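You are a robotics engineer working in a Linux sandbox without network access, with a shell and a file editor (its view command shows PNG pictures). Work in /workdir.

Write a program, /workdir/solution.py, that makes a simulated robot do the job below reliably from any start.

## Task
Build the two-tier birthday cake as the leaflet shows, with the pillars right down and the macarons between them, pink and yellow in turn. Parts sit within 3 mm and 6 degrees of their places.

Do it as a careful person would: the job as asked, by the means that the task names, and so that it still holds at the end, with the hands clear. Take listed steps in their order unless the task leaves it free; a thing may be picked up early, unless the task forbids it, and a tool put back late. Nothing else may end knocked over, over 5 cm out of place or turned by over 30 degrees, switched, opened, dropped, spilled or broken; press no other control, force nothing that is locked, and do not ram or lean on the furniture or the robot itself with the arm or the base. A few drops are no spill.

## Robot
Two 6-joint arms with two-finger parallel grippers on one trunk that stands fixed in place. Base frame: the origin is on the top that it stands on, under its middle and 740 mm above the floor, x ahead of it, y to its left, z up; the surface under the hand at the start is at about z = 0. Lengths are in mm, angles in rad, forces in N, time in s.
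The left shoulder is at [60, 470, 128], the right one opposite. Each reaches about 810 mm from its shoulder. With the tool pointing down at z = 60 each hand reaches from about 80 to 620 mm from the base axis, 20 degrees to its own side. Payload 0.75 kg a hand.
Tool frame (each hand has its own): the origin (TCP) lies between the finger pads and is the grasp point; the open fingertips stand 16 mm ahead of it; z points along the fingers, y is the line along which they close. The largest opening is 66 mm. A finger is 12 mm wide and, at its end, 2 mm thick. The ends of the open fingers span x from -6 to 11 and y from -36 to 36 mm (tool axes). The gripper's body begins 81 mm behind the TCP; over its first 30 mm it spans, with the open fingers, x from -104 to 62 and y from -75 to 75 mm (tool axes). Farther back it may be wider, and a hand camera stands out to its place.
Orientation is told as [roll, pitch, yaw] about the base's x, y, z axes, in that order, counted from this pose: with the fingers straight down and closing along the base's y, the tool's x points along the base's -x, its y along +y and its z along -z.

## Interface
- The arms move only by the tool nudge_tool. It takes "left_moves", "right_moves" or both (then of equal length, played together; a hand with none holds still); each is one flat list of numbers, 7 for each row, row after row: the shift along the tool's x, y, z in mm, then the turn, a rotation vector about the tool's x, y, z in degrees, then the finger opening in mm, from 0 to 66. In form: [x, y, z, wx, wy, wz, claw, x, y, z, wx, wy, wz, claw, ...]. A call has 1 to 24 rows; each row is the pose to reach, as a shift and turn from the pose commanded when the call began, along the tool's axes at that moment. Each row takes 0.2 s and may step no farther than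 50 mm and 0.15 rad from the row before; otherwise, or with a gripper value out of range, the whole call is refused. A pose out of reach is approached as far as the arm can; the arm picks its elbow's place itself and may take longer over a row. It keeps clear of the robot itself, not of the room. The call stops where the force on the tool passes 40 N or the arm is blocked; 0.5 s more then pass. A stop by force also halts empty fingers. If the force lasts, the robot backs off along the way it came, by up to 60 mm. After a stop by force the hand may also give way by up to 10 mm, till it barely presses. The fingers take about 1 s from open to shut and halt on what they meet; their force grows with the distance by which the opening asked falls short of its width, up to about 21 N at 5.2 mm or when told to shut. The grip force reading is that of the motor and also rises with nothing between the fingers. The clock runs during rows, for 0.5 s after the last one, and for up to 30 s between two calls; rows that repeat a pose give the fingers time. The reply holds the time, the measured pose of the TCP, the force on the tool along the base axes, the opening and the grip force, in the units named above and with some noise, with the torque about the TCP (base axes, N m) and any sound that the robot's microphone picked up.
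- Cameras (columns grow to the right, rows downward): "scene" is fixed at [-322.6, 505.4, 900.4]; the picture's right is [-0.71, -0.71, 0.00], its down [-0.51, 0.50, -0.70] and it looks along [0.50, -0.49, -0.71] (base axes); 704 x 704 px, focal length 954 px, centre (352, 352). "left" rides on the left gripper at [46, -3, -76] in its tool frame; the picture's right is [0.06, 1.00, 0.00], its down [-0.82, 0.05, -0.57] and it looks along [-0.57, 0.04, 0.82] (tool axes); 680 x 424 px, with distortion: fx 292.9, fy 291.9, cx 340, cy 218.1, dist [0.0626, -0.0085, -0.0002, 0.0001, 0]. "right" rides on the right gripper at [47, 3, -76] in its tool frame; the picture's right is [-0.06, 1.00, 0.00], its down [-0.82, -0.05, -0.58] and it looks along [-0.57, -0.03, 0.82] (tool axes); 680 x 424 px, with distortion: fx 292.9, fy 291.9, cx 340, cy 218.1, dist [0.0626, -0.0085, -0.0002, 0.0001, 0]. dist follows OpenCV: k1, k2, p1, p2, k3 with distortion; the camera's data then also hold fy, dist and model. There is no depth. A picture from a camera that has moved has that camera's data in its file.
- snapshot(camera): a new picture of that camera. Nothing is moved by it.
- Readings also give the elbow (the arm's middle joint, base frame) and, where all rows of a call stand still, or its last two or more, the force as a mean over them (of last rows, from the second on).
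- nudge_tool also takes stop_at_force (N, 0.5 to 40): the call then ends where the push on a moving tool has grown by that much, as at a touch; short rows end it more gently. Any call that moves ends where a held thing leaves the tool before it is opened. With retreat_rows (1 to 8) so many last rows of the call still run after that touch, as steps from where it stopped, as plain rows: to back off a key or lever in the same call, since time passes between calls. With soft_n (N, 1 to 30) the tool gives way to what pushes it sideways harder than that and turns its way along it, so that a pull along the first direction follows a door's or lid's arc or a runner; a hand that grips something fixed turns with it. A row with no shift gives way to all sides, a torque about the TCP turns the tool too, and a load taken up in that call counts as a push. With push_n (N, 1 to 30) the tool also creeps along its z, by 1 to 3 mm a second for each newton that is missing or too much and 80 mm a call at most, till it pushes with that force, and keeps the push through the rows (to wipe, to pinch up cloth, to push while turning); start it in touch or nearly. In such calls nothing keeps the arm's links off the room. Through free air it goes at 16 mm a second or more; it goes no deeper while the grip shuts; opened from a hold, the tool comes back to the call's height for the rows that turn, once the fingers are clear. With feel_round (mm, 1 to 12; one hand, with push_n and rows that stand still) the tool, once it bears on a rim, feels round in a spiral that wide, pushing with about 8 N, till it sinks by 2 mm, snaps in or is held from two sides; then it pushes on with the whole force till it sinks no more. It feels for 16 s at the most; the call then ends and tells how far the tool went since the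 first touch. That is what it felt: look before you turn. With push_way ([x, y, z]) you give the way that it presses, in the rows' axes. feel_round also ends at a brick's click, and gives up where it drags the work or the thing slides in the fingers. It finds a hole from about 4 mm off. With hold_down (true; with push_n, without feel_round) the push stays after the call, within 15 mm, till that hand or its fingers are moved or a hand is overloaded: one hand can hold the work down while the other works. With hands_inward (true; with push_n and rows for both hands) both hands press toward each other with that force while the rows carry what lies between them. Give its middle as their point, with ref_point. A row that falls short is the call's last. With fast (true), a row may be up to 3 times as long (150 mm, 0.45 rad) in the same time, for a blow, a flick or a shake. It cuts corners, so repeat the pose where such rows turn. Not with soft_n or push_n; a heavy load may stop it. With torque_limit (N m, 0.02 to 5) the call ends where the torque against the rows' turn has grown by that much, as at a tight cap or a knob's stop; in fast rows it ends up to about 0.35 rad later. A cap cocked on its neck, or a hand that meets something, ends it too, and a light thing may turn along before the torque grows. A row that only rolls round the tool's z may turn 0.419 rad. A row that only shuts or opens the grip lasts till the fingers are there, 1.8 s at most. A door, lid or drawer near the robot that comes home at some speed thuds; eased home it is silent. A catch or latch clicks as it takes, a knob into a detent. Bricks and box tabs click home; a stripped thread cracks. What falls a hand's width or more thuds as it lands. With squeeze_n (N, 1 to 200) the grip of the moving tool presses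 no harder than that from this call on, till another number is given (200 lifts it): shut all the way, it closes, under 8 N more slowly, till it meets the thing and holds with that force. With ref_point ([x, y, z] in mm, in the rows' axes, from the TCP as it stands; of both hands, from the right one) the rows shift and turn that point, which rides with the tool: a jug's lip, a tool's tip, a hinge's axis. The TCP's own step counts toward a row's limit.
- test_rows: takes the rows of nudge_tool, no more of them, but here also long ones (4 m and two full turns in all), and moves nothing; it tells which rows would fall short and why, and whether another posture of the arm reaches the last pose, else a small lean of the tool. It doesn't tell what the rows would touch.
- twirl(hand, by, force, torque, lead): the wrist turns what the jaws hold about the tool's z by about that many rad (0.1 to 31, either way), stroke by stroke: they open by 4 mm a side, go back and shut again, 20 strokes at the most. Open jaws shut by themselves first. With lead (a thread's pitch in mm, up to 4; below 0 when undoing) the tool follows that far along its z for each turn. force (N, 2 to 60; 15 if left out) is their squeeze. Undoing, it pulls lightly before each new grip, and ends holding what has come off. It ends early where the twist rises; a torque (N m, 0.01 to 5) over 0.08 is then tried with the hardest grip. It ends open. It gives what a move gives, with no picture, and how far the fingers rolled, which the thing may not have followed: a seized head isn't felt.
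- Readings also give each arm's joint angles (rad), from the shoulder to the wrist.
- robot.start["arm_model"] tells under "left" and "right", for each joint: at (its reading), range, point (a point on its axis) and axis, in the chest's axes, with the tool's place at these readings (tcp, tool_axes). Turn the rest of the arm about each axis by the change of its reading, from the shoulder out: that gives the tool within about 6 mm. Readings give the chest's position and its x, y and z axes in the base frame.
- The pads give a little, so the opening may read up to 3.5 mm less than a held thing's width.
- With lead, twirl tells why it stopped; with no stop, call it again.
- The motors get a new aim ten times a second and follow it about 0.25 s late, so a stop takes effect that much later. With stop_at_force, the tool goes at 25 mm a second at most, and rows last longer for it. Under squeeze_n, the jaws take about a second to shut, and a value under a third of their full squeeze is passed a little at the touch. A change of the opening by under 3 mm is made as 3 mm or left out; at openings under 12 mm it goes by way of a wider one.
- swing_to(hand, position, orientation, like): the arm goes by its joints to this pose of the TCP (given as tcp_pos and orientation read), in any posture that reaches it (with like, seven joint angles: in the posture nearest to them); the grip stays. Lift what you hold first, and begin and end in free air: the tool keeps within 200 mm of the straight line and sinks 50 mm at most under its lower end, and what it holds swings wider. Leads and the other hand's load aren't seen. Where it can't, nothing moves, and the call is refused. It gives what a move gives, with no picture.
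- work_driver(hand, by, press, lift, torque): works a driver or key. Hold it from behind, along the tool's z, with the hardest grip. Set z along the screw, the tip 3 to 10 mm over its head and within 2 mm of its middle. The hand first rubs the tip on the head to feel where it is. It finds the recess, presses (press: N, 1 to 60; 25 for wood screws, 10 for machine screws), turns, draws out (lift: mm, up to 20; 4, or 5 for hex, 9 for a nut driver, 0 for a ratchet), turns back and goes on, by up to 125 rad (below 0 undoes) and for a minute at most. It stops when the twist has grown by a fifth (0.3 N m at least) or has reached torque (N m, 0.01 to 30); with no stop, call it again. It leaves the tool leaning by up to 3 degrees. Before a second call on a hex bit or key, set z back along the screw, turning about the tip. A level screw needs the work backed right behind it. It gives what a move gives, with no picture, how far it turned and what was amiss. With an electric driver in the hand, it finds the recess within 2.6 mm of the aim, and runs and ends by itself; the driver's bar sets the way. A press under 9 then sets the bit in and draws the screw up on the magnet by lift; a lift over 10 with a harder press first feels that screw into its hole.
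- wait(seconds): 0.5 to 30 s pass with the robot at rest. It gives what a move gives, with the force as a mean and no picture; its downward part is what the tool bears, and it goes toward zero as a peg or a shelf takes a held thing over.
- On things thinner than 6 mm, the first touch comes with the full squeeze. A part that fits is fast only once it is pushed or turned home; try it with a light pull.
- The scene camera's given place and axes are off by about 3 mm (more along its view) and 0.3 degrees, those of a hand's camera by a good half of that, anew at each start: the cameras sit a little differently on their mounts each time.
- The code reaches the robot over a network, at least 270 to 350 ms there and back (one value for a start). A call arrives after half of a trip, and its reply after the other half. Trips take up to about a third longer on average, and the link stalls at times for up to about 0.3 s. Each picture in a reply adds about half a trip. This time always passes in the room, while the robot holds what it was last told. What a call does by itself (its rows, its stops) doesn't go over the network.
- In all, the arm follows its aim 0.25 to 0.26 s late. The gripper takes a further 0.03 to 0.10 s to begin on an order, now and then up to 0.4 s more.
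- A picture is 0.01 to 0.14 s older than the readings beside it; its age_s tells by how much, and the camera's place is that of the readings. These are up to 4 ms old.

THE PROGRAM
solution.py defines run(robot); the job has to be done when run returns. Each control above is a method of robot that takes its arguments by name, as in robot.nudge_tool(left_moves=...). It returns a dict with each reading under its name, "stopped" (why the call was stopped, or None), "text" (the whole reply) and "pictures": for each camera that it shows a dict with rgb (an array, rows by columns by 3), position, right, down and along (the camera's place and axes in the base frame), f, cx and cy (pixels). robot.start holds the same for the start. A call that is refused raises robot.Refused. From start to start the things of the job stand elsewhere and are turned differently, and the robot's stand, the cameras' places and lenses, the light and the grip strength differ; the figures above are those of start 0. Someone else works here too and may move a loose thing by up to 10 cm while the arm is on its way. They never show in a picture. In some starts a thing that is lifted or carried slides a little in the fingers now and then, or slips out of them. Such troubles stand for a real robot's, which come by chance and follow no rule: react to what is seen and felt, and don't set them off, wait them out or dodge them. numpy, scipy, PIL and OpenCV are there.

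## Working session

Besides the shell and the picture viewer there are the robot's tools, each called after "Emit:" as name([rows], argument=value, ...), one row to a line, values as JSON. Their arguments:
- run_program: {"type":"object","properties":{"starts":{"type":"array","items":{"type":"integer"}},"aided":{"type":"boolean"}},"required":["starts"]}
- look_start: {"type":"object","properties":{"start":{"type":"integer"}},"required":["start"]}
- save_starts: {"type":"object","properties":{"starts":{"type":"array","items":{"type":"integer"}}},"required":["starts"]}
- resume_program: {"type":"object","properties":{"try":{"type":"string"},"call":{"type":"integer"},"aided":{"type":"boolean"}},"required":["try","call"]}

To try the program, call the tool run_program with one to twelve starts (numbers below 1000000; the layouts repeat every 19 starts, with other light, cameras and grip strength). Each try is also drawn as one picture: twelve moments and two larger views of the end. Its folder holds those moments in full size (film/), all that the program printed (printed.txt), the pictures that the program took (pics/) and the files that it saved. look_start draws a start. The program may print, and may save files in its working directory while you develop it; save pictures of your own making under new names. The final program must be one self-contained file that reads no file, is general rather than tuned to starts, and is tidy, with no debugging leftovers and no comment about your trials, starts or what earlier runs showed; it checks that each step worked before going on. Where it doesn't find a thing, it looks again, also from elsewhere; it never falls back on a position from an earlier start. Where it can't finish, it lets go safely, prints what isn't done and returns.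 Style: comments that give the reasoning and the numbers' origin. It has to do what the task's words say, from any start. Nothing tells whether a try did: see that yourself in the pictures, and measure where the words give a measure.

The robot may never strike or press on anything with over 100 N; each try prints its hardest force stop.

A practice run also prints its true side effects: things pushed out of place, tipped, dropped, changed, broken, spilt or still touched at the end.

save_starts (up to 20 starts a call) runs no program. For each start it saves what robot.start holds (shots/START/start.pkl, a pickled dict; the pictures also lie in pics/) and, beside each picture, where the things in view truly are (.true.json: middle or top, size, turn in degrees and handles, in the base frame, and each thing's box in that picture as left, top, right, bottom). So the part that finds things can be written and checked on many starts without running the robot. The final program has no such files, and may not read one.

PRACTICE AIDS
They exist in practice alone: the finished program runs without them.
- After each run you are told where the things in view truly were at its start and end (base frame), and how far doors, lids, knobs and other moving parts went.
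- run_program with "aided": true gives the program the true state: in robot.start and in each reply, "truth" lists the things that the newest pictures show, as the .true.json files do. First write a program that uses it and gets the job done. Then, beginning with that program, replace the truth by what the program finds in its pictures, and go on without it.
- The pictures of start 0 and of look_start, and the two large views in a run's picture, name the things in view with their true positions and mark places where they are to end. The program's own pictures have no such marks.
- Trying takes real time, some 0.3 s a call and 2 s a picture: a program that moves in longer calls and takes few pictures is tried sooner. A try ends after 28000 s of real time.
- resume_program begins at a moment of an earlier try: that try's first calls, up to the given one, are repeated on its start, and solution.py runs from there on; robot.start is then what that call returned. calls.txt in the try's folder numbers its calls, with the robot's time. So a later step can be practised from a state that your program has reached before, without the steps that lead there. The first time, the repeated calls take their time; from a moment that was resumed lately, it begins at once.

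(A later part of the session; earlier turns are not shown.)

```bash
cd /workdir && cat src/40_things* src/50_moves*
```

```text
# ------------------------------------------------------------------------------------------------
# The things. Their sizes are measured on the parts; their places on the leaflet's "from above".
# ------------------------------------------------------------------------------------------------

CAKE_TOP = 70.0
PILLAR_HOLES = np.array([[40.0, 40, CAKE_TOP], [-40, 40, CAKE_TOP], [-40, -40, CAKE_TOP], [40, -40, CAKE_TOP]])
MACARON_RING = 72.0
MACARON_HEIGHT = 21.0
RISER_TOP = 50.0
PLATE_RADIUS, RIM, RIM_TOP, TIER_TOP = 72.0, 3.5, 15.5, 46.0      # the tier's frame is on the plate's underside
STAR_HOLE = np.array([0.0, 0, TIER_TOP])
CANDLE_HOLES = np.array([STAR_HOLE + 30 * heading(k * np.pi / 2) for k in range(4)])


def drum(radius, low, high):
    return slab(0, 0, low, high, radius)


def slab(half_x, half_y, low, high, rounding=0.0, seat=np.eye(4)):
    """A solid to keep clear of: its pose, and the half sides, rounding and half height of a prism."""
    return seat @ pose([0, 0, (low + high) / 2]), (half_x, half_y, rounding, (high - low) / 2)


def cuboid(half_x, half_y, low, high):
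    return np.array(list(itertools.product((-half_x, half_x), (-half_y, half_y), (low, high))), float)


class Shape:
    """What a kind of thing looks like (pieces), what it is sought by (marks) and what room it takes (solids).

    Its whereabouts, if it has any, are a place and how far from that it can be.
    """

    def __init__(self, name, pieces, solids, **measures):
        self.name, self.pieces, self.solids = name, pieces, solids
        self.marks, self.whereabouts = pieces, None
        vars(self).update(measures)


def star_points():
    """The five points of the star, whose middle is 95.3 mm up the stick; they stand 20.7 mm out."""
    corners = ((20.7, 0), (10.5, np.pi / 5), (10.5, -np.pi / 5), (0.1, np.pi))
    return [("gold", np.array([(radius * np.sin(way + offset), side, 95.3 + radius * np.cos(way + offset))
                               for side in (-3.3, 3.3) for radius, offset in corners]))
            for way in np.arange(5) * 2 * np.pi / 5]


CAKE = Shape("large cake",
             [("blue", turned([(11, 95.5), (64, 95.5), (68.3, 93.8), (CAKE_TOP, 89.5)], 72))]
             + [("sponge", ring(7.5, CAKE_TOP, 24, hole)) for hole in PILLAR_HOLES],
             [drum(96, 0, CAKE_TOP), drum(118, 0, 12)], spin=90)
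RISER = Shape("riser", [], [drum(39, 0, RISER_TOP)])

# Of the parts: each is the same again after a turn of `spin` degrees about its z. It goes `spike`
# deep into its seat, and is `width` thick where it is gripped.
TIER = Shape("top tier",
             [("white", turned([(0, PLATE_RADIUS), (RIM_TOP, PLATE_RADIUS)], 48)),
              ("white", turned([(RIM_TOP, 46.6), (42, 46.6), (TIER_TOP, 42.6)], 36)),
              ("floor", ring(PLATE_RADIUS - RIM, RIM_TOP, 48))]
             + [("sponge", ring(4.6, TIER_TOP, 16, hole)) for hole in (*CANDLE_HOLES, STAR_HOLE)]
             + [("gold", turned([(4.2, 5), (5.7, 3)], 16, hole)) for hole in PILLAR_HOLES],
             [drum(46.6, 0, TIER_TOP), drum(PLATE_RADIUS, -8, RIM_TOP)],
             spin=90, spike=8.0, width=RIM_TOP, long=TIER_TOP)
TIER.marks = TIER.pieces[1:2] + TIER.pieces[3:]       # the plate's floor is as grey as the work top
MACARONS = {colour: Shape(colour + " macaron",
                          [(colour, turned([(0, 14), (5.3, 17.8), (15.7, 17.8), (19.3, 15.6), (MACARON_HEIGHT, 11)], 24))],
                          [drum(18, 0, MACARON_HEIGHT)], spin=15, spike=0.0, width=35.6, long=MACARON_HEIGHT)
            for colour in ("pink", "yellow")}

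# A rod's frame is at its tip, z along it; it may be gripped at the heights `holds`. Lying down, its
# axis is at the heights `lying` at both ends.
PILLAR = Shape("pillar",
               [("white", turned([(58, 7.9), (107, 7.9), (110, 5.3)], 20)),
                ("white", turned([(0, 3.4), (6, 6.15), (58, 6.15)], 20))],
               [drum(8, 58, 110), drum(6.1, 0, 58)],
               spin=15, spike=58.0, width=16.0, long=110.0, holds=(78.0, 92.0), lying=(8.0, 8.0))
CANDLE = Shape("candle",
               [("red", turned([(31.5, 4.5), (70, 4.5), (75, 1.2)], 16)), ("white", turned([(22, 7), (31.5, 7)], 16)),
                ("white", turned([(0, 1), (5, 2.8), (22, 2.8)], 12))],
               [drum(4.5, 31, 81), drum(7, 22, 32), drum(2.8, 0, 22)],
               spin=15, spike=22.0, width=9.0, long=81.0, holds=(43.0, 55.0, 67.0), lying=(8.8, 3.9))
STAR = Shape("star",
             [("gold", turned([(0, 1), (5, 2.8), (22, 2.8)], 12)), ("gold", turned([(22, 7), (33, 7)], 16)),
              ("gold", turned([(33, 3.4), (85, 3.4)], 12))] + star_points(),
             [slab(20, 4, 96, 106), slab(13, 4, 78, 116), drum(3.4, 33, 85), drum(7, 22, 33), drum(2.8, 0, 22)],
             spin=180, spike=22.0, width=7.0, long=116.0, holds=(46.0, 55.0, 64.0, 98.0), lying=(8.0, 3.8))
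RODS = (PILLAR, CANDLE, STAR)

# The rods stand 4 mm above the work top, in the `slots` along their block.
PILLAR_BLOCK = Shape("pillar block", [("wood", cuboid(90, 25, 0, 36))], [slab(90, 25, 0, 36)],
                     spin=180, rod=PILLAR, slots=(-67.5, -22.5, 22.5, 67.5))
CANDLE_BLOCK = Shape("candle block", [("wood", cuboid(100, 25, 0, 26))], [slab(100, 25, 0, 26)],
                     spin=180, rod=CANDLE, slots=(-80.0, -40.0, 40.0, 80.0))
BLOCKS = (CANDLE_BLOCK, PILLAR_BLOCK)
ROD_FOOT = 4.0

# The leaflet's frame is at the middle of its lower edge, x into it; its face leans back.
LEAFLET_FACE = pose((0, 0, 0), turn([0, np.radians(25), 0]))
LEAFLET = Shape("leaflet", [("white", apply(LEAFLET_FACE, cuboid(0.5, 210, 0, 297)))],
                [slab(50, 210, -50, 297, seat=LEAFLET_FACE @ pose([50, 0, 0]))],
                marks=[("white", cuboid(12, 210, 0, 8) + [12, 0, 0])], whereabouts=([520, 0, 0], 300), spin=360)

# What is fixed: the robot's feet, its trunk, which leans back from its foot, and the kitchen's left
# wall, which may stand as near as just behind the left foot, where a folded arm's elbow would go.
FIXTURES = Shape("fixtures", [], [slab(0, 0, 0, 85, 105, pose([60, side * 470, 0])) for side in (-1, 1)]
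                 + [drum(55, 0, 50), slab(0, 0, 0, 800, 24, pose((0, 0, 0), turn([0, -0.2, 0]))),
                    slab(900, 100, 0, 1000, seat=pose([0, 700, 0]))])

# A finger's sections: z, from and to in x, and from and to in y counted from half the opening.
FINGER = np.array([[16.6, -1.15, 8.55, -0.3, 1.7], [-19.4, -15.9, 15.8, 4.0, 17.2]])
FINGER_ROOT = np.array([[-19.4, -15.9, 15.8, 4.0, 17.2], [-40, -24.5, 24.5, 6.5, 29], [-68, -24.5, 28, 8, 30]])
FINGER_ROOM = np.array([[16.6, -2, 9, 0, 2], [0, -8.5, 15, 0, 9.5], [-20, -16, 25, 1, 17.5], [-40, -24, 34, 3, 27],
                        [-80, -22, 26, 5, 28]])
PAD = np.array([3.6, 0.0, 9.0])      # the middle of the fingers' solid ends, where they hold best

# The rest of a hand as balls (x, y, z, radius): its rail, its two cameras and its body.
HAND_BALLS = np.array([(x, y, -90, 18) for x in (-7, 10) for y in np.linspace(-60, 60, 8)]
                      + [(50, 0, -84, 15), (-80, -12, -116, 36), (-80, 12, -116, 36), (-45, 0, -140, 26)]
                      + [(0, 0, z, 36) for z in (-130, -165, -200)], float)


def finger_corners(sections, opening, side):
    return np.array([(x, side * (opening / 2 + y), section[0])
                     for section in sections for x in section[1:3] for y in section[3:5]])


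def finger_balls():
    """Balls of 1 mm on the skin of one shut finger, closer together near its end."""
    balls = []
    for z in (16, 12, 8, 4, 0, -5, -10, -16, -23, -31, -40, -50, -62, -75):
        low_x, high_x, low_y, high_y = (np.interp(-z, -FINGER_ROOM[:, 0], column) for column in FINGER_ROOM.T[1:])
        apart = 4.5 if z > -12 else 8.0
        xs = np.linspace(low_x + 1, high_x - 1, int((high_x - low_x) / apart) + 2)
        ys = np.linspace(low_y + 1, high_y - 1, int((high_y - low_y) / apart) + 2)
        balls += [(x, y, z, 1.0) for x in xs for y in ys if x in (xs[0], xs[-1]) or y in (ys[0], ys[-1])]
    return np.array(balls)


FINGER_BALLS = finger_balls()


def hand_balls(opening):
    finger = FINGER_BALLS + [0, opening / 2, 0, 0]
    return np.vstack([finger, finger * [1, -1, 1, 1], HAND_BALLS])


def arm_bodies(arm, own):
    """The corners of convex bodies that make up the arm, or in its own pictures just the fingers."""
    tool, points, _ = arm.truly(arm.angles)
    bodies = [apply(tool, finger_corners(sections, arm.gap, side))
              for sections in (FINGER, FINGER_ROOT) for side in (-1, 1)]
    if not own:
        cube = cuboid(1, 1, -1, 1)
        bodies += [apply(tool, ball[:3] + cube * ball[3]) for ball in HAND_BALLS]
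        bodies += [np.vstack([points[j] + 35 * cube, points[k] + 35 * cube]) for j, k in ((1, 2), (2, 4))]
    return bodies


def thing_balls(shape):
    """A carried thing as balls, in its own frame."""
    balls = []
    for seat, (half_x, half_y, rounding, half_height) in shape.solids:
        radius = min(rounding + half_y, 10)
        heights = np.linspace(-1, 1, int(half_height / radius) + 2) * max(half_height - radius, 0)
        spots = ring(rounding - radius, 0, 24) if rounding > radius else np.outer([-1, 0, 1], [max(half_x - radius, 0), 0, 0])
        balls += [(*apply(seat, spot + UP * height), radius) for spot in np.unique(spots, axis=0) for height in heights]
    return np.array(balls)


def moved(frame, balls):
    return np.c_[apply(frame, balls[:, :3]), balls[:, 3]]


def apart(one, other):
    """The clearance between two sets of balls."""
    return (cdist(one[:, :3], other[:, :3]) - one[:, 3:] - other[:, 3]).min()


def arm_balls(arm, angles, opening, load=None):
    """The whole arm as balls in the base frame; `load` is balls that ride with the tool."""
    tool, points, _ = arm.chain(angles + arm.calibration.value[:6])
    links = np.vstack([np.linspace(points[1], points[2], 8)[4:], np.linspace(points[2], points[4], 8)[1:]])
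    hand = hand_balls(opening) if load is None else np.vstack([hand_balls(opening), load])
    return np.vstack([moved(tool, hand), np.c_[links, np.full(len(links), 36.0)]])


class Room:
    """The work top, these things and some loose balls, to measure clearance against."""

    def __init__(self, things, balls=None):
        solids = [(thing.drawn() @ seat, sizes) for thing in things for seat, sizes in thing.shape.solids]
        self.backs = np.linalg.inv([frame for frame, _ in solids])
        self.sizes = np.array([sizes for _, sizes in solids])
        self.owners = [thing for thing in things for _ in thing.shape.solids]
        self.balls = balls

    def distances(self, points, solids=slice(None)):
        """From each of these solids to each point; below zero the point is in it."""
        backs = self.backs[solids]
        local = np.abs(points @ backs[:, :3, :3].transpose(0, 2, 1) + backs[:, None, :3, 3])
        half_x, half_y, rounding, half_height = self.sizes[solids].T[..., None]
        across = outside(local[..., 0] - half_x, local[..., 1] - half_y) - rounding
        return outside(across, local[..., 2] - half_height)

    def gaps(self, balls):
        """For each ball, the free way to the nearest thing, or to the work top."""
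        gaps = np.minimum(self.distances(balls[:, :3]).min(axis=0), balls[:, 2])
        if self.balls is not None:
            gaps = np.minimum(gaps, (cdist(balls[:, :3], self.balls[:, :3]) - self.balls[:, 3]).min(axis=1))
        return gaps - balls[:, 3]

    def gap(self, balls):
        return self.gaps(balls).min()

    def in_sight(self, eye, points, owner=None):
        """Which points an eye sees, by walking along each line of sight as far as is surely free."""
        lengths = np.linalg.norm(eye - points, axis=1)
        ways, seen = np.full(len(points), 0.5), np.ones(len(points), bool)
        # A thing's outline grazes its own solids. Only the first of them hides it, when entered by 2 mm.
        slack = np.array([99.0 * (thing is owner) for thing in self.owners])[:, None]
        slack[slack.argmax()] = min(slack.max(), 2.0)
        for _ in range(22):
            free = (self.distances(points + (eye - points) * np.minimum(ways / lengths, 1)[:, None]) + slack).min(axis=0)
            seen &= free > -0.8
            ways += np.maximum(free, 2.5)
        return seen


def outside(a, b):
    """The signed distance from the quarter plane where both are below zero."""
    return np.hypot(np.maximum(a, 0), np.maximum(b, 0)) + np.minimum(np.maximum(a, b), 0)


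# ------------------------------------------------------------------------------------------------
# Getting about and looking, among the things that are known
# ------------------------------------------------------------------------------------------------

TRAVEL_GAP = 22.0         # fast moves cut corners by up to a centimetre
SIGHT_PIXEL = (340, 125)  # a spot of a hand's picture that the open fingers leave a wide field around


class Trouble(Exception):
    """A step did not work out; the message says how."""


def aimed(arm, target, distance, yaw, lean, pixel=SIGHT_PIXEL):
    """The tool's pose from which its camera has the target at this distance and pixel."""
    axes = tool_axes(yaw, lean)
    ray = unit([(pixel[0] - 340) / 292, (pixel[1] - 218) / 292, 1])
    return pose(target - axes @ apply(arm.camera, ray * distance), axes)


def backed(tool, way):
    return tool @ pose([0, 0, -way])


def coarse(balls):
    """Fewer and larger balls that still hold a hand's fingers."""
    fine = balls[:, 3] < 2
    return np.vstack([balls[fine][::7] + [0, 0, 0, 5], balls[~fine]])


def behind(eye, targets, balls):
    """Which targets are hidden by balls, these being taken a little larger to close the gaps between them."""
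    ways = targets - eye
    parts = np.clip((balls[:, :3] - eye) @ ways.T / np.sum(ways ** 2, axis=1), 0, 1)
    return (np.linalg.norm(eye + parts[..., None] * ways - balls[:, None, :3], axis=2) < balls[:, 3:] + 2.5).any(axis=0)


class Scene(Body):
    """The arms among the things."""

    def __init__(self, robot):
        super().__init__(robot)
        self.things = [Thing(FIXTURES, np.eye(4))]

    def room(self, without=(), balls=None):
        """What stands about; what a hand holds counts as part of that arm."""
        return Room([thing for thing in self.things if thing not in without and thing.holder not in self.arms], balls)

    def balls(self, arm, angles=None):
        load = moved(arm.held.local, thing_balls(arm.held.shape)) if arm.held else None
        return arm_balls(arm, arm.angles if angles is None else angles, max(arm.gap, arm.opening), load)

    def rest_posture(self, arm):
        """High on the arm's own side, out of the other's way."""
        side = np.sign(arm.shoulder[1])
        return arm.posture(pose([265, side * 385, 290], tool_axes(-side * 0.4, 0.15)))

    def way_out(self, arm, angles, room):
        """Postures along up to three straight lines that lead from a tight spot into the open.

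        They go up or back along the fingers, and sideways only where that gains nothing.
        """
        way, gap = [angles], room.gap(self.balls(arm, angles))
        least = min(gap, 6) - 1.5
        aside = [(unit(heading(k * np.pi / 4) + UP * slope), 0.6) for slope in (0.6, 0) for k in range(8)]
        for _ in range(3):
            tool, found = arm.truly(way[-1])[0], (0.3, (way, gap))
            for direction, worth in [(UP, 1), (unit(UP - tool[:3, 2]), 1), (-tool[:3, 2], 1)] + aside:
                longer, free = way, gap
                for distance in range(12, 140, 12):
                    if least < free < TRAVEL_GAP + 3 and found[0] < (TRAVEL_GAP + 3 - gap) * worth - distance / 150:
                        goal = shifted(tool, direction * distance)
                        longer = longer + [arm.solve(goal, longer[-1])]
                        at_ease = span(arm.truly(longer[-1])[0], goal) < 1 and longer[-1][4] > 0.2
                        free = room.gap(self.balls(arm, longer[-1])) if at_ease else least
                        gain = min(free, TRAVEL_GAP + 3) - gap
                        found = best([found, (gain * worth - distance / 150, (longer, free))])
            if found[1][0] is way:
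                break
            way, gap = found[1]
        return way

    def route(self, arm, goal, room):
        """Legs that lead to the goal clear of the room: slowly out, across, and slowly in.

        The way across is straight in the joints, or rises at its ends, straight up or by the shoulder.
        """
        leaving, arriving = self.way_out(arm, arm.angles, room), self.way_out(arm, goal, room)[::-1]
        start, end = leaving[-1], arriving[0]
        gaps = [room.gap(self.balls(arm, angles)) for angles in (start, end)]
        ups, downs = ([angles] + [higher for rise in (60, 140, 260) for higher in (
            arm.solve(shifted(arm.truly(angles)[0], UP * rise), angles), angles - np.eye(6)[1] * rise / 450)] for angles in (start, end))
        pairs = sorted(itertools.product(range(len(ups)), repeat=2), key=sum)
        for detour, (first, last) in itertools.product(([], [self.rest_posture(arm)]), pairs):
            way = [start, ups[first], *detour, downs[last], end]
            postures = arm.paced(way, 16.0)
            # Near both ends the way cannot be freer than the ends themselves are.
            steps = np.arange(len(postures))
            needs = np.minimum(TRAVEL_GAP - 2.5, np.minimum(0.7 * gaps[0] + steps, 0.7 * gaps[1] + steps[::-1]) - 1)
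            if all(room.gap(self.balls(arm, postures[k])) >= needs[k] for k in np.argsort(steps % 4, kind="stable")):
                return [leg for leg in ((leaving, 15.0), (way, 40.0), (arriving, 12.0)) if len(leg[0]) > 1]
        return None

    def travel(self, arm, goal, priority=True):
        """Takes an arm to a pose or a posture. With priority it sends the other to rest if that is in the way."""
        arm.bias = np.zeros(6)
        if goal.ndim == 2:
            tool, seed = goal, arm.posture(goal)
            goal = arm.solve(tool, self.rest_posture(arm) if seed is None else seed)
            if span(arm.truly(goal)[0], tool) > 3 or goal[4] < 0.15:
                raise Trouble(f"the {arm.side} arm does not reach there")
        other, there = self.other(arm), self.balls(arm, goal)
        for _ in range(2):
            room = self.room(balls=coarse(self.balls(other)))
            legs = self.route(arm, goal, room) if room.gap(there) > min(self.room().gap(there) - 1, 12) else None
            if legs is not None or not priority:
                break
            self.rest(other, priority=False)
        if legs is None or arm.keeps_level:
            raise Trouble(f"the {arm.side} arm has no free way")
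        if not self.follow(arm, legs) or length(arm.tool[:3, 3] - arm.truly(goal)[0][:3, 3]) > 25:
            self.anchor(arm)
            raise Trouble(f"the {arm.side} arm was held up on its way")

    def try_travel(self, arm, goal, priority=True):
        try:
            self.travel(arm, goal, priority)
        except Trouble as trouble:
            dbg('   (no travel)', trouble)
            return False
        return True

    def rest(self, arm, priority=True):
        if np.abs(arm.angles - self.rest_posture(arm)).max() > 0.1 and not arm.keeps_level:
            self.travel(arm, self.rest_posture(arm), priority)

    def post(self, arm, targets, liking, distances, busy=()):
        """Takes an arm to where it sees most of the targets, as well liked by `liking(line of sight)` as can be.

        `busy` is the postures that the other arm will take meanwhile; the first is the one for the
        pictures. Returns whether there was such a place.
        """
        targets, other = np.atleast_2d(targets), self.other(arm)
        taken = [arm_balls(other, angles, max(other.gap, other.opening)) for angles in (*busy, other.angles)]
        room, middle, choices = self.room(balls=coarse(np.vstack(taken)) if busy else None), targets.mean(axis=0), []
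        for distance, yaw, lean in itertools.product(distances, np.radians(range(-180, 180, 15)), np.arange(7) * 0.2):
            tool = aimed(arm, middle, distance, yaw, lean)
            angles, eye = arm.posture(tool), apply(tool, arm.camera[:3, 3])
            seen = 0 if angles is None else np.mean(room.in_sight(eye, targets) & ~behind(eye, targets, taken[0]))
            if seen > 0.3:
                effort = 0.15 * np.abs(angles - arm.angles).max() + 0.004 * distance + 0.2 * abs(angles[3])
                choices.append((effort - 3 * min(seen, 0.8) - liking(unit(middle - eye)), angles))
        posts = (angles for _, angles in sorted(choices, key=lambda choice: choice[0])
                 if room.gap(self.balls(arm, angles)) > TRAVEL_GAP + 6)
        return any(self.try_travel(arm, angles, not busy) for angles in itertools.islice(posts, 0, 12, 3))

    def match(self, views, things, reaches, also=()):
        """Fits things to views, leaving out what is hidden, and the holes that have a rod in them."""
        for thing in things:
            rods = [other.local[:2, 3] for other in self.things if other.holder is thing and other.local[2, 3] < 30]
            thing.pieces = [(kind, corners) for kind, corners in thing.shape.pieces
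                            if kind != "sponge" or all(length(corners.mean(axis=0)[:2] - rod) > 6 for rod in rods)]
        return fit(views, things, reaches, also, Room(list(dict.fromkeys(self.things + things))))

    def measure(self, views, things, reaches=(12, 7, 4, 2)):
        """Fits things to views from where the arms are. These keep what the views tell about them."""
        tally = self.match(views, things, reaches)
        for view in views:
            view.arm.bias = view.error.value.copy()
        return tally
```

```bash
cd /workdir && cat src/55_grips* src/60_find*
```

```text
# ------------------------------------------------------------------------------------------------
# Choosing how to hold a part. A grip is the tool's pose in the part's frame.
# ------------------------------------------------------------------------------------------------

HOVER = 14.0          # a part stays this far over its seat's rim while its pose is measured
STAND_OFF = 45.0      # the fingers come in, and go out, along their own line for this way
LOOK_OFF = 100.0      # from this far back they pass over anything that may have been put there
PLAY = 10.0           # how much wider than a part the fingers open next to other things
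RIM_IN_HAND = np.array([PAD[0], 0, -2.4])      # 19 mm deep: the upper finger ends 4.6 mm from the cake
OPEN_FOR_PLATE, OFF_THE_PLATE = 27.0, 26.0
ENOUGH_GAP = 10.0     # more clearance than this earns a grip nothing more


def pinch(point, axes):
    return pose(point - axes @ PAD, axes)


def rod_grips(shape):
    """Where the fingers meet nothing but the stretch of the rod that they hold."""
    room = Room([Thing(shape, pose(1000 * UP))])
    grips = [pinch(UP * height, tool_axes(np.radians(spin), np.radians(lean)))
             for height in shape.holds for spin in ((0, 90, 81, 99, 72, 108) if shape is STAR else (0,))
             for lean in (-90, -75, -60, -45, 0, 15, 30, 45, 58, 67, 75, 82, 90, 105)]
    return [grip for grip in grips if room.gap(moved(shifted(grip, 1000 * UP), hand_balls(shape.width + 4))) > 1.2]


def lowest_finger(tool):
    return min(apply(tool, finger_corners(FINGER_ROOM[:1], 20, side))[:, 2].min() for side in (-1, 1))


def macaron_grips():
    """The fingers' ends at the lower shell, 5 mm up, so that they stay off the cake."""
    grips = [pinch(UP * 12, tool_axes(0, np.radians(lean))) for lean in (-20, 0, 15, 30, 42)]
    return [backed(grip, (5 - lowest_finger(grip)) / -grip[2, 2]) for grip in grips]


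def plate_grips():
    """From the side, between two sockets: one finger under the plate, the other on its rim.

    The tier is soft. Pinching the upright rim would bear its weight on a lever of a few mm and crush
    it; this way the lever is the depth of the grip, and the fingers press with about 7 N.
    """
    grips = []
    for way, roll in itertools.product(np.radians((0, -15, 15)), (1, -1)):
        ahead = heading(way)
        axes = np.transpose([roll * np.cross(UP, ahead), roll * UP, ahead])
        grips.append(pose(UP * RIM_TOP / 2 - ahead * (PLATE_RADIUS - RIM / 2) - axes @ RIM_IN_HAND, axes))
    return grips


def lifting(level):
    """The tool's poses that take the plate off its ring, for the level pose that would hold it there.

    Held level, the hand's rail would be in the work top. So it starts dipped, and comes level as it
    rises; the rim rolls 2 mm deeper into the fingers meanwhile. The fingers shut 1.5 mm above the
    rim's middle, so that the lower one meets the plate first and the upper one cannot tip it.
    """
    rim, across = apply(level, RIM_IN_HAND), np.cross(UP, level[:3, 2])
    tools = []
    for rise, dip in ((0, 20), (6, 17), (12, 13), (18, 9), (26, 5), (40, 0)):
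        axes = turn(across * np.radians(dip)) @ level[:3, :3]
        tools.append(pose(rim + UP * (rise + 1.5) - axes @ (RIM_IN_HAND + [0, 0, 1.75]), axes))
    return tools


def level_way(start, goal):
    """Corners that lead up, across and down."""
    height = max(start[2, 3], goal[2, 3]) + 12
    return [shifted(tool, UP * (height - tool[2, 3])) for tool in (start, goal)] + [goal]


def grips_of(shape):
    return rod_grips(shape) if shape in RODS else plate_grips() if shape is TIER else macaron_grips()


def spun(shape, frame):
    """The frames in which the part is the same as in this one."""
    return [frame @ pose(axes=about_z(spin)) for spin in np.radians(range(0, 360, shape.spin))]


def nearest(frames, frame):
    return max(frames, key=lambda other: np.trace(other[:3, :3].T @ frame[:3, :3]))


def is_lying(frame):
    return frame[2, 2] < 0.5


def firmness(shape, grip):
    """A part is steered best when it is held low, and seen by the hand's camera at a small lean."""
    lean = np.arctan2(-grip[2, 0], -grip[2, 2])
    if shape in RODS:
        return -1.5 * abs(lean - 0.5) - 0.02 * (apply(grip, PAD)[2] - shape.spike)
    return -2 * abs(lean - 0.1)


def ease(arm, room, stations):
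    """How well an arm fits at (tool pose, opening) stations: their least clearance, less its strain."""
    postures = []
    for tool, _ in stations:
        postures.append(arm.posture(tool))
        if postures[-1] is None or np.abs(postures[-1] - postures[-2:][0]).max() > 1.0:
            return -np.inf
    gap = ENOUGH_GAP
    for angles, (_, opening) in zip(postures, stations):
        gap = min(gap, room.gap(arm_balls(arm, angles, opening)))
        if gap < 1.0:
            return -np.inf
    # Small moves come out coarse near the straight wrist, and with the wrist rolled far round.
    first = postures[0]
    return gap - 6 * max(0.0, 0.7 - min(angles[4] for angles in postures)) - 0.5 * abs(first[3]) - 0.2 * abs(first[5])


def taking(thing, grip):
    """The tool's pose for a grip, drawn back where the fingers would go into what the part lies on."""
    tool, level = thing.frame() @ grip, CAKE_TOP * (getattr(thing.holder, "shape", None) is CAKE)
    return backed(tool, max(0.0, level + 0.5 - lowest_finger(tool)) / max(-tool[2, 2], 0.3))


def raised(tool):
    """Fingers that are meant to come near to what a part lies on are judged higher up."""
    return shifted(tool, 7 * UP)


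def best_pick(arm, room, thing, grip):
    """The ease and the tool's pose of the best way round to take a part with this grip."""
    shape, choices = thing.shape, []
    for frame in spun(shape, np.eye(4)):
        tool, wide = taking(thing, frame @ grip), shape.width + PLAY
        stations = [(backed(tool, STAND_OFF), wide), (backed(tool, LOOK_OFF), wide)]
        if is_lying(thing.frame()):
            if abs(tool[2, 1]) < 0.34 and tool[2, 2] < -0.6:
                choices.append((ease(arm, room, [(raised(tool), wide)] + stations) + 4 * tool[2, 2] ** 2 - 8 * abs(tool[2, 1]) - 4, tool))
        else:
            stations = [(tool if shape.spike else raised(tool), wide), (shifted(tool, UP * (shape.spike + 20)), shape.width)] + stations
            choices.append((ease(arm, room, stations), tool))
    return best(choices)


def best_setting(arm, room, shape, seat, grip):
    """The ease and the part's pose of the best way round to set it down with this grip."""
    choices = []
    for frame in spun(shape, seat):
        tool, rise, wide = frame @ grip, shape.spike + HOVER, shape.width + PLAY
        stations = [(tool if shape.spike else raised(tool), wide), (shifted(tool, UP * rise), shape.width + 2),
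                    (backed(tool, STAND_OFF), wide), (shifted(tool, UP * (rise + 7) / 2), shape.width + 2)]
        choices.append((ease(arm, room, stations), frame))
    return best(choices)


def best_carrying(arm, room, frame, seat):
    """The ease and the grip with which an arm best takes the tier from this pose to its seat."""
    choices = []
    for grip in plate_grips():
        for start in spun(TIER, frame):
            lift, end = lifting(start @ grip), nearest(spun(TIER, seat), start) @ grip
            high, over, _ = level_way(lift[-1], shifted(end, UP * (TIER.spike + HOVER)))
            tools = [backed(lift[0], LOOK_OFF), lift[0], lift[-1], *(between(high, over, k / 4) for k in range(5)),
                     end, backed(end, OFF_THE_PLATE)]
            score = ease(arm, room, [(tool, OPEN_FOR_PLATE) for tool in tools]) - 4 * abs(grip[1, 2])
            choices.append((score, inverse(frame) @ start @ grip))
    return best(choices)


# ------------------------------------------------------------------------------------------------
# Finding things. The pictures are cast onto levels above the work top: a thing shows where its
# colour, from all sides, fills its footprint and not the surroundings. Its outline then confirms it.
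# ------------------------------------------------------------------------------------------------

CELL = 3.0
CELLS = np.stack(np.meshgrid(np.arange(-90, 780, CELL), np.arange(-660, 661, CELL), [0.0], indexing="ij"), -1)[:, :, 0]
SURROUND = 12.0


def chart(views, kind, height):
    """How much each cell of a level looks like a kind of thing, on average over the views that show it."""
    total, count = 0, 0
    for view in views:
        pixels = view.project(CELLS + UP * height)
        seen = view.shows(pixels)
        total, count = total + seen * likeness(kind, view.sample(pixels)), count + seen
    return (total / np.maximum(count, 1.5)).astype(np.float32)


def stencil(bodies):
    """Weights around the origin: together one on the bodies' footprint, and minus one around it."""
    middle = int((max(np.abs(corners[:, :2]).max() for corners in bodies) + 2 * SURROUND) / CELL)
    inside = np.zeros((2 * middle + 1,) * 2, np.uint8)
    for corners in bodies:
        cv2.fillConvexPoly(inside, cv2.convexHull(np.int32((corners[:, 1::-1] / CELL + middle) * 16)), 1, shift=4)
    away = cv2.distanceTransform(1 - inside, cv2.DIST_L2, 3) * CELL
    around = (away > CELL) & (away <= CELL + SURROUND)
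    return np.float32(inside / inside.sum() - around / around.sum())


def candidates(views, pieces, spin, near=None):
    """The poses on the work top in which these pieces show best, the best first.

    The pieces are the same again after `spin` degrees; `near` is a place and how far from it to look.
    """
    groups = {}
    for kind, corners in pieces:
        groups.setdefault(kind, []).append(corners)
    charts = {kind: chart(views, kind, np.vstack(bodies)[:, 2].mean()) for kind, bodies in groups.items()}
    yaws = np.radians(np.arange(-spin / 2, spin / 2, 7.5))
    scores = np.array([sum(cv2.filter2D(charts[kind], -1, stencil([corners @ about_z(yaw).T for corners in bodies]),
                                        borderType=cv2.BORDER_REPLICATE) for kind, bodies in groups.items()) for yaw in yaws])
    score, poses = scores.max(axis=0) / len(groups), []
    if near:
        score[np.linalg.norm((CELLS - near[0])[..., :2], axis=2) > near[1]] = 0
    top = score.max()
    while len(poses) < 6 and score.max() > max(0.05, 0.4 * top):
        cell = np.unravel_index(score.argmax(), score.shape)
        poses.append(pose(CELLS[cell], about_z(yaws[scores[:, cell[0], cell[1]].argmax()])))
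        dbg('   cand', CELLS[cell][:2], round(float(np.degrees(bearing(poses[-1][:3, 0])))), '%.2f' % score[cell])
        score[np.linalg.norm(CELLS - CELLS[cell], axis=2) < 20] = 0
    return poses


# A hand's outlooks on its own side: x, y, yaw (degrees) and lean. They are above anything that may
# stand on the work top, and each spot of it lies in at least three of the ten pictures.
OUTLOOKS = ((100, 250, 0, 0.0), (300, 220, -15, 0.05), (330, 150, -165, 0.05), (250, 230, -90, 0.1), (260, 460, -90, 0.1))
OUTLOOK_HEIGHT = 315.0
# Of a thing's outline some 80 % is found where it truly is, and under a third where it is not.
BORNE_OUT, SURELY = 0.42, 0.72
NOWHERE = pose([5000, 0, 0])


def on_top(thing, shift, spin=0.0):
    """Doubts where a thing stands, but not how high or how upright."""
    return thing.doubt([shift, shift, 0, 0, 0, spin])


def resting(shape):
    """The pose in which a loose thing rests on a level, over the origin."""
    if shape in RODS:
        tip, end = shape.lying
        return pose([-shape.long / 2, 0, tip], turn([0, np.pi / 2 + (tip - end) / shape.long, 0]) @ about_z(np.pi / 2))
    return pose(UP * RISER_TOP * (shape is TIER))


class Finder(Scene):
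    """Keeps the stock of things. Those that are known to be somewhere are in `things` too."""

    def __init__(self, robot):
        super().__init__(robot)
        self.cake, self.tier, self.riser = (Thing(shape, NOWHERE) for shape in (CAKE, TIER, RISER))
        self.stock = [self.cake, Thing(LEAFLET, NOWHERE), self.tier]
        for shape in BLOCKS:
            block = Thing(shape, NOWHERE)
            self.stock += [block] + [Thing(shape.rod, NOWHERE @ pose([slot, 0, ROD_FOOT]), block) for slot in shape.slots]
        self.stock += [Thing(shape, NOWHERE) for shape in (STAR, *MACARONS.values(), *MACARONS.values())]
        self.surveys = 0

    def riders(self, base):
        return [thing for thing in self.stock if thing.holder is base]

    def survey(self):
        """Pictures of the whole work top; each survey takes them from somewhat other places."""
        views = []
        shift, twist = 30 * heading(2.4 * self.surveys) * min(self.surveys, 1), 15 * np.sin(2.0 * self.surveys)
        self.surveys += 1
        for arm in self.arms:
            side = np.sign(arm.shoulder[1])
            for x, y, yaw, lean in OUTLOOKS:
                axes = tool_axes(side * np.radians(yaw + twist), lean)
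                if self.try_travel(arm, pose(shift + [x, side * y, OUTLOOK_HEIGHT], axes)):
                    views.append(self.look(arm))
            self.rest(arm)
        return views

    def test(self, views, thing, shift, reaches):
        """Fits a thing and what rides on it, whatever earlier tests did to the views. Returns how well they agree."""
        group = [thing] + [rider for rider in self.riders(thing) if rider in self.things or thing not in self.things]
        for view in views:
            view.error.value[:] = 0
        on_top(thing, shift, 0.01 * shift * (thing.shape.spin > 15 or is_lying(thing.frame())))
        tally = self.match(views, group, reaches)
        # What is known and hidden is taken to be still there.
        scores = [agreement(tally, member, BORNE_OUT * (member in self.things)) for member in group]
        dbg('      test', thing.shape.name, thing.place, '%.0f' % np.degrees(bearing(thing.frame()[:3, 0])), np.round(scores, 2))
        return (scores[0] + np.mean(scores)) / 2

    def sightings(self, views, thing):
        """Where a thing may be: on the work top, or a small part on the large cake. Poses and holders."""
        shape, rest = thing.shape, resting(thing.shape)
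        marks = shape.marks + [(rod.pieces[0][0], apply(rod.local, rod.pieces[0][1]))
                               for rod in self.riders(thing) if shape in BLOCKS]
        places = [(None, rest, shape.whereabouts)]
        if shape in RODS or shape in MACARONS.values():
            places.append((self.cake, shifted(rest, UP * CAKE_TOP), (self.cake.place, 96)))
        for base, rest, near in places:
            others = [other for other in self.things if other is not base and thing not in other.holders]
            pieces = [(kind, apply(rest, corners)) for kind, corners in marks]
            for frame in candidates([view.without(others) for view in views], pieces, 360 if shape in RODS else shape.spin, near):
                yield frame @ rest, base

    def take_stock(self, views):
        """Checks that each thing is where it was, and seeks it if that is in doubt."""
        for thing in self.stock:
            if thing.holder is not None and thing.holder not in self.things:
                continue        # it is in a hand, or will be found with its holder
            found, before = NONE, thing.frame()
            if thing in self.things or thing.holder:
                # A part in its seat is far more likely there than anywhere else, and was measured better from near.
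                score = self.test(views, thing, 3, (8, 4, 2)) + 0.25 * (thing.holder is not None)
                found = (score, (before if thing.holder else thing.frame(), thing.holder))
            self.things = [other for other in self.things if other is not thing]
            squash = thing.error.value[6]
            for frame, base in self.sightings(views, thing) if found[0] < SURELY else ():
                thing.put(frame, base)
                score = self.test(views, thing, 8, (16, 8, 4, 2))
                # Of the turns that look alike, it keeps the one nearest to what it had.
                found = best([found, (score, (nearest(spun(thing.shape, thing.frame()), before), base))])
                if found[0] >= SURELY:
                    break
            if found[0] > BORNE_OUT:
                thing.put(*found[1], squash)
                self.things.append(thing)
            else:
                dbg('   LOST', thing.shape.name, found[0])
                thing.put(NOWHERE)
        if self.tier in self.things and self.tier.holder is None:
            self.riser.put(shifted(self.tier.frame(), -UP * RISER_TOP))
            self.things = list(dict.fromkeys(self.things + [self.riser]))

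    def learn_fingers(self, view):
        """The fingers' ends are in each picture; they tell how the camera sits against them."""
        arm, view = view.arm, view.without([])
        view.blocked[:] = 0
        ends = Shape("fingers", [("black", finger_corners(FINGER, view.gap, side)) for side in (-1, 1)], [])
        fingers = Thing(ends, arm.tool, arm).doubt([0.3, 0.05, 0.3, 0, 0, 0], arm.tool[:3, :3])
        fit([view], [fingers], (10, 6, 3, 2), [arm.calibration])

    def balance(self, arm, views):
        """Most of what a survey sees in front of the robot is the grey work top."""
        cells = CELLS[50:190:4, 90:350:4]
        colours = [view.sample(view.project(cells), np.float32(view.raw))[view.shows(view.project(cells))] for view in views]
        arm.gain = 128 / np.median(np.vstack(colours), axis=0)
        for view in views:
            view.balance(arm.gain)

    def circle(self, target, slants, distances):
        """Views of a point by both arms, at these (swing, tilt) from each shoulder's way to it and from above."""
        views = []
        for arm, (swing, tilt) in itertools.product(self.arms, slants):
            self.rest(self.other(arm))
            wanted = heading(bearing(target - arm.shoulder) + swing) * np.sin(tilt) - UP * np.cos(tilt)
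            if self.post(arm, target, lambda sight: 12 * sight @ wanted, distances):
                views.append(self.look(arm))
        return views

    def get_bearings(self):
        """Finds the things, and with them how far the arms truly are from their readings.

        At first the pictures are off by centimetres, and only the large blue cake cannot be mistaken.
        """
        views = self.survey()
        for arm in self.arms:
            own = [view for view in views if view.arm is arm]
            if not own:
                raise Trouble(f"the {arm.side} hand cannot look around")
            arm.calibration = Unknown(USUAL_CALIBRATION, CALIBRATION_SPREAD)
            self.balance(arm, own)
            self.learn_fingers(own[0])
        calibrations = [arm.calibration for arm in self.arms]
        beliefs = [calibration.cov for calibration in calibrations]
        glaze = Shape("glaze", CAKE.pieces[:1], [])
        blue = [on_top(Thing(glaze, frame), 20) for frame in candidates(views, glaze.pieces, 7)[:1]]
        if not blue or agreement(fit(views, blue, (36, 24, 14, 8, 5, 3), calibrations), *blue) < BORNE_OUT:
            raise Trouble("the large cake is not to be seen")
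        self.take_stock(views)
        if self.cake not in self.things:
            raise Trouble("the large cake is not to be seen")
        slants = (0, 0.8), (-1.2, 0.6), (1.2, 0.6), (0, 0.3), (0.6, 0.5), (-0.6, 1.0)
        views += self.circle(self.cake.place + UP * (CAKE_TOP + 5), slants, (230, 280))
        for calibration, cov in zip(calibrations, beliefs):
            calibration.cov = cov
        things = [thing for thing in self.things if thing.pieces and thing.shape is not LEAFLET]
        for thing in things:
            on_top(thing, *((0.5,) if thing.holder else (10, 0.1 * (thing.shape.spin > 15))))
        tally = self.match(views, things, (16, 10, 6, 4, 2), calibrations)
        dbg('bearings', [(thing.shape.name[:9], '%.2f' % agreement(tally, thing)) for thing in things])
        self.take_stock(views)
```

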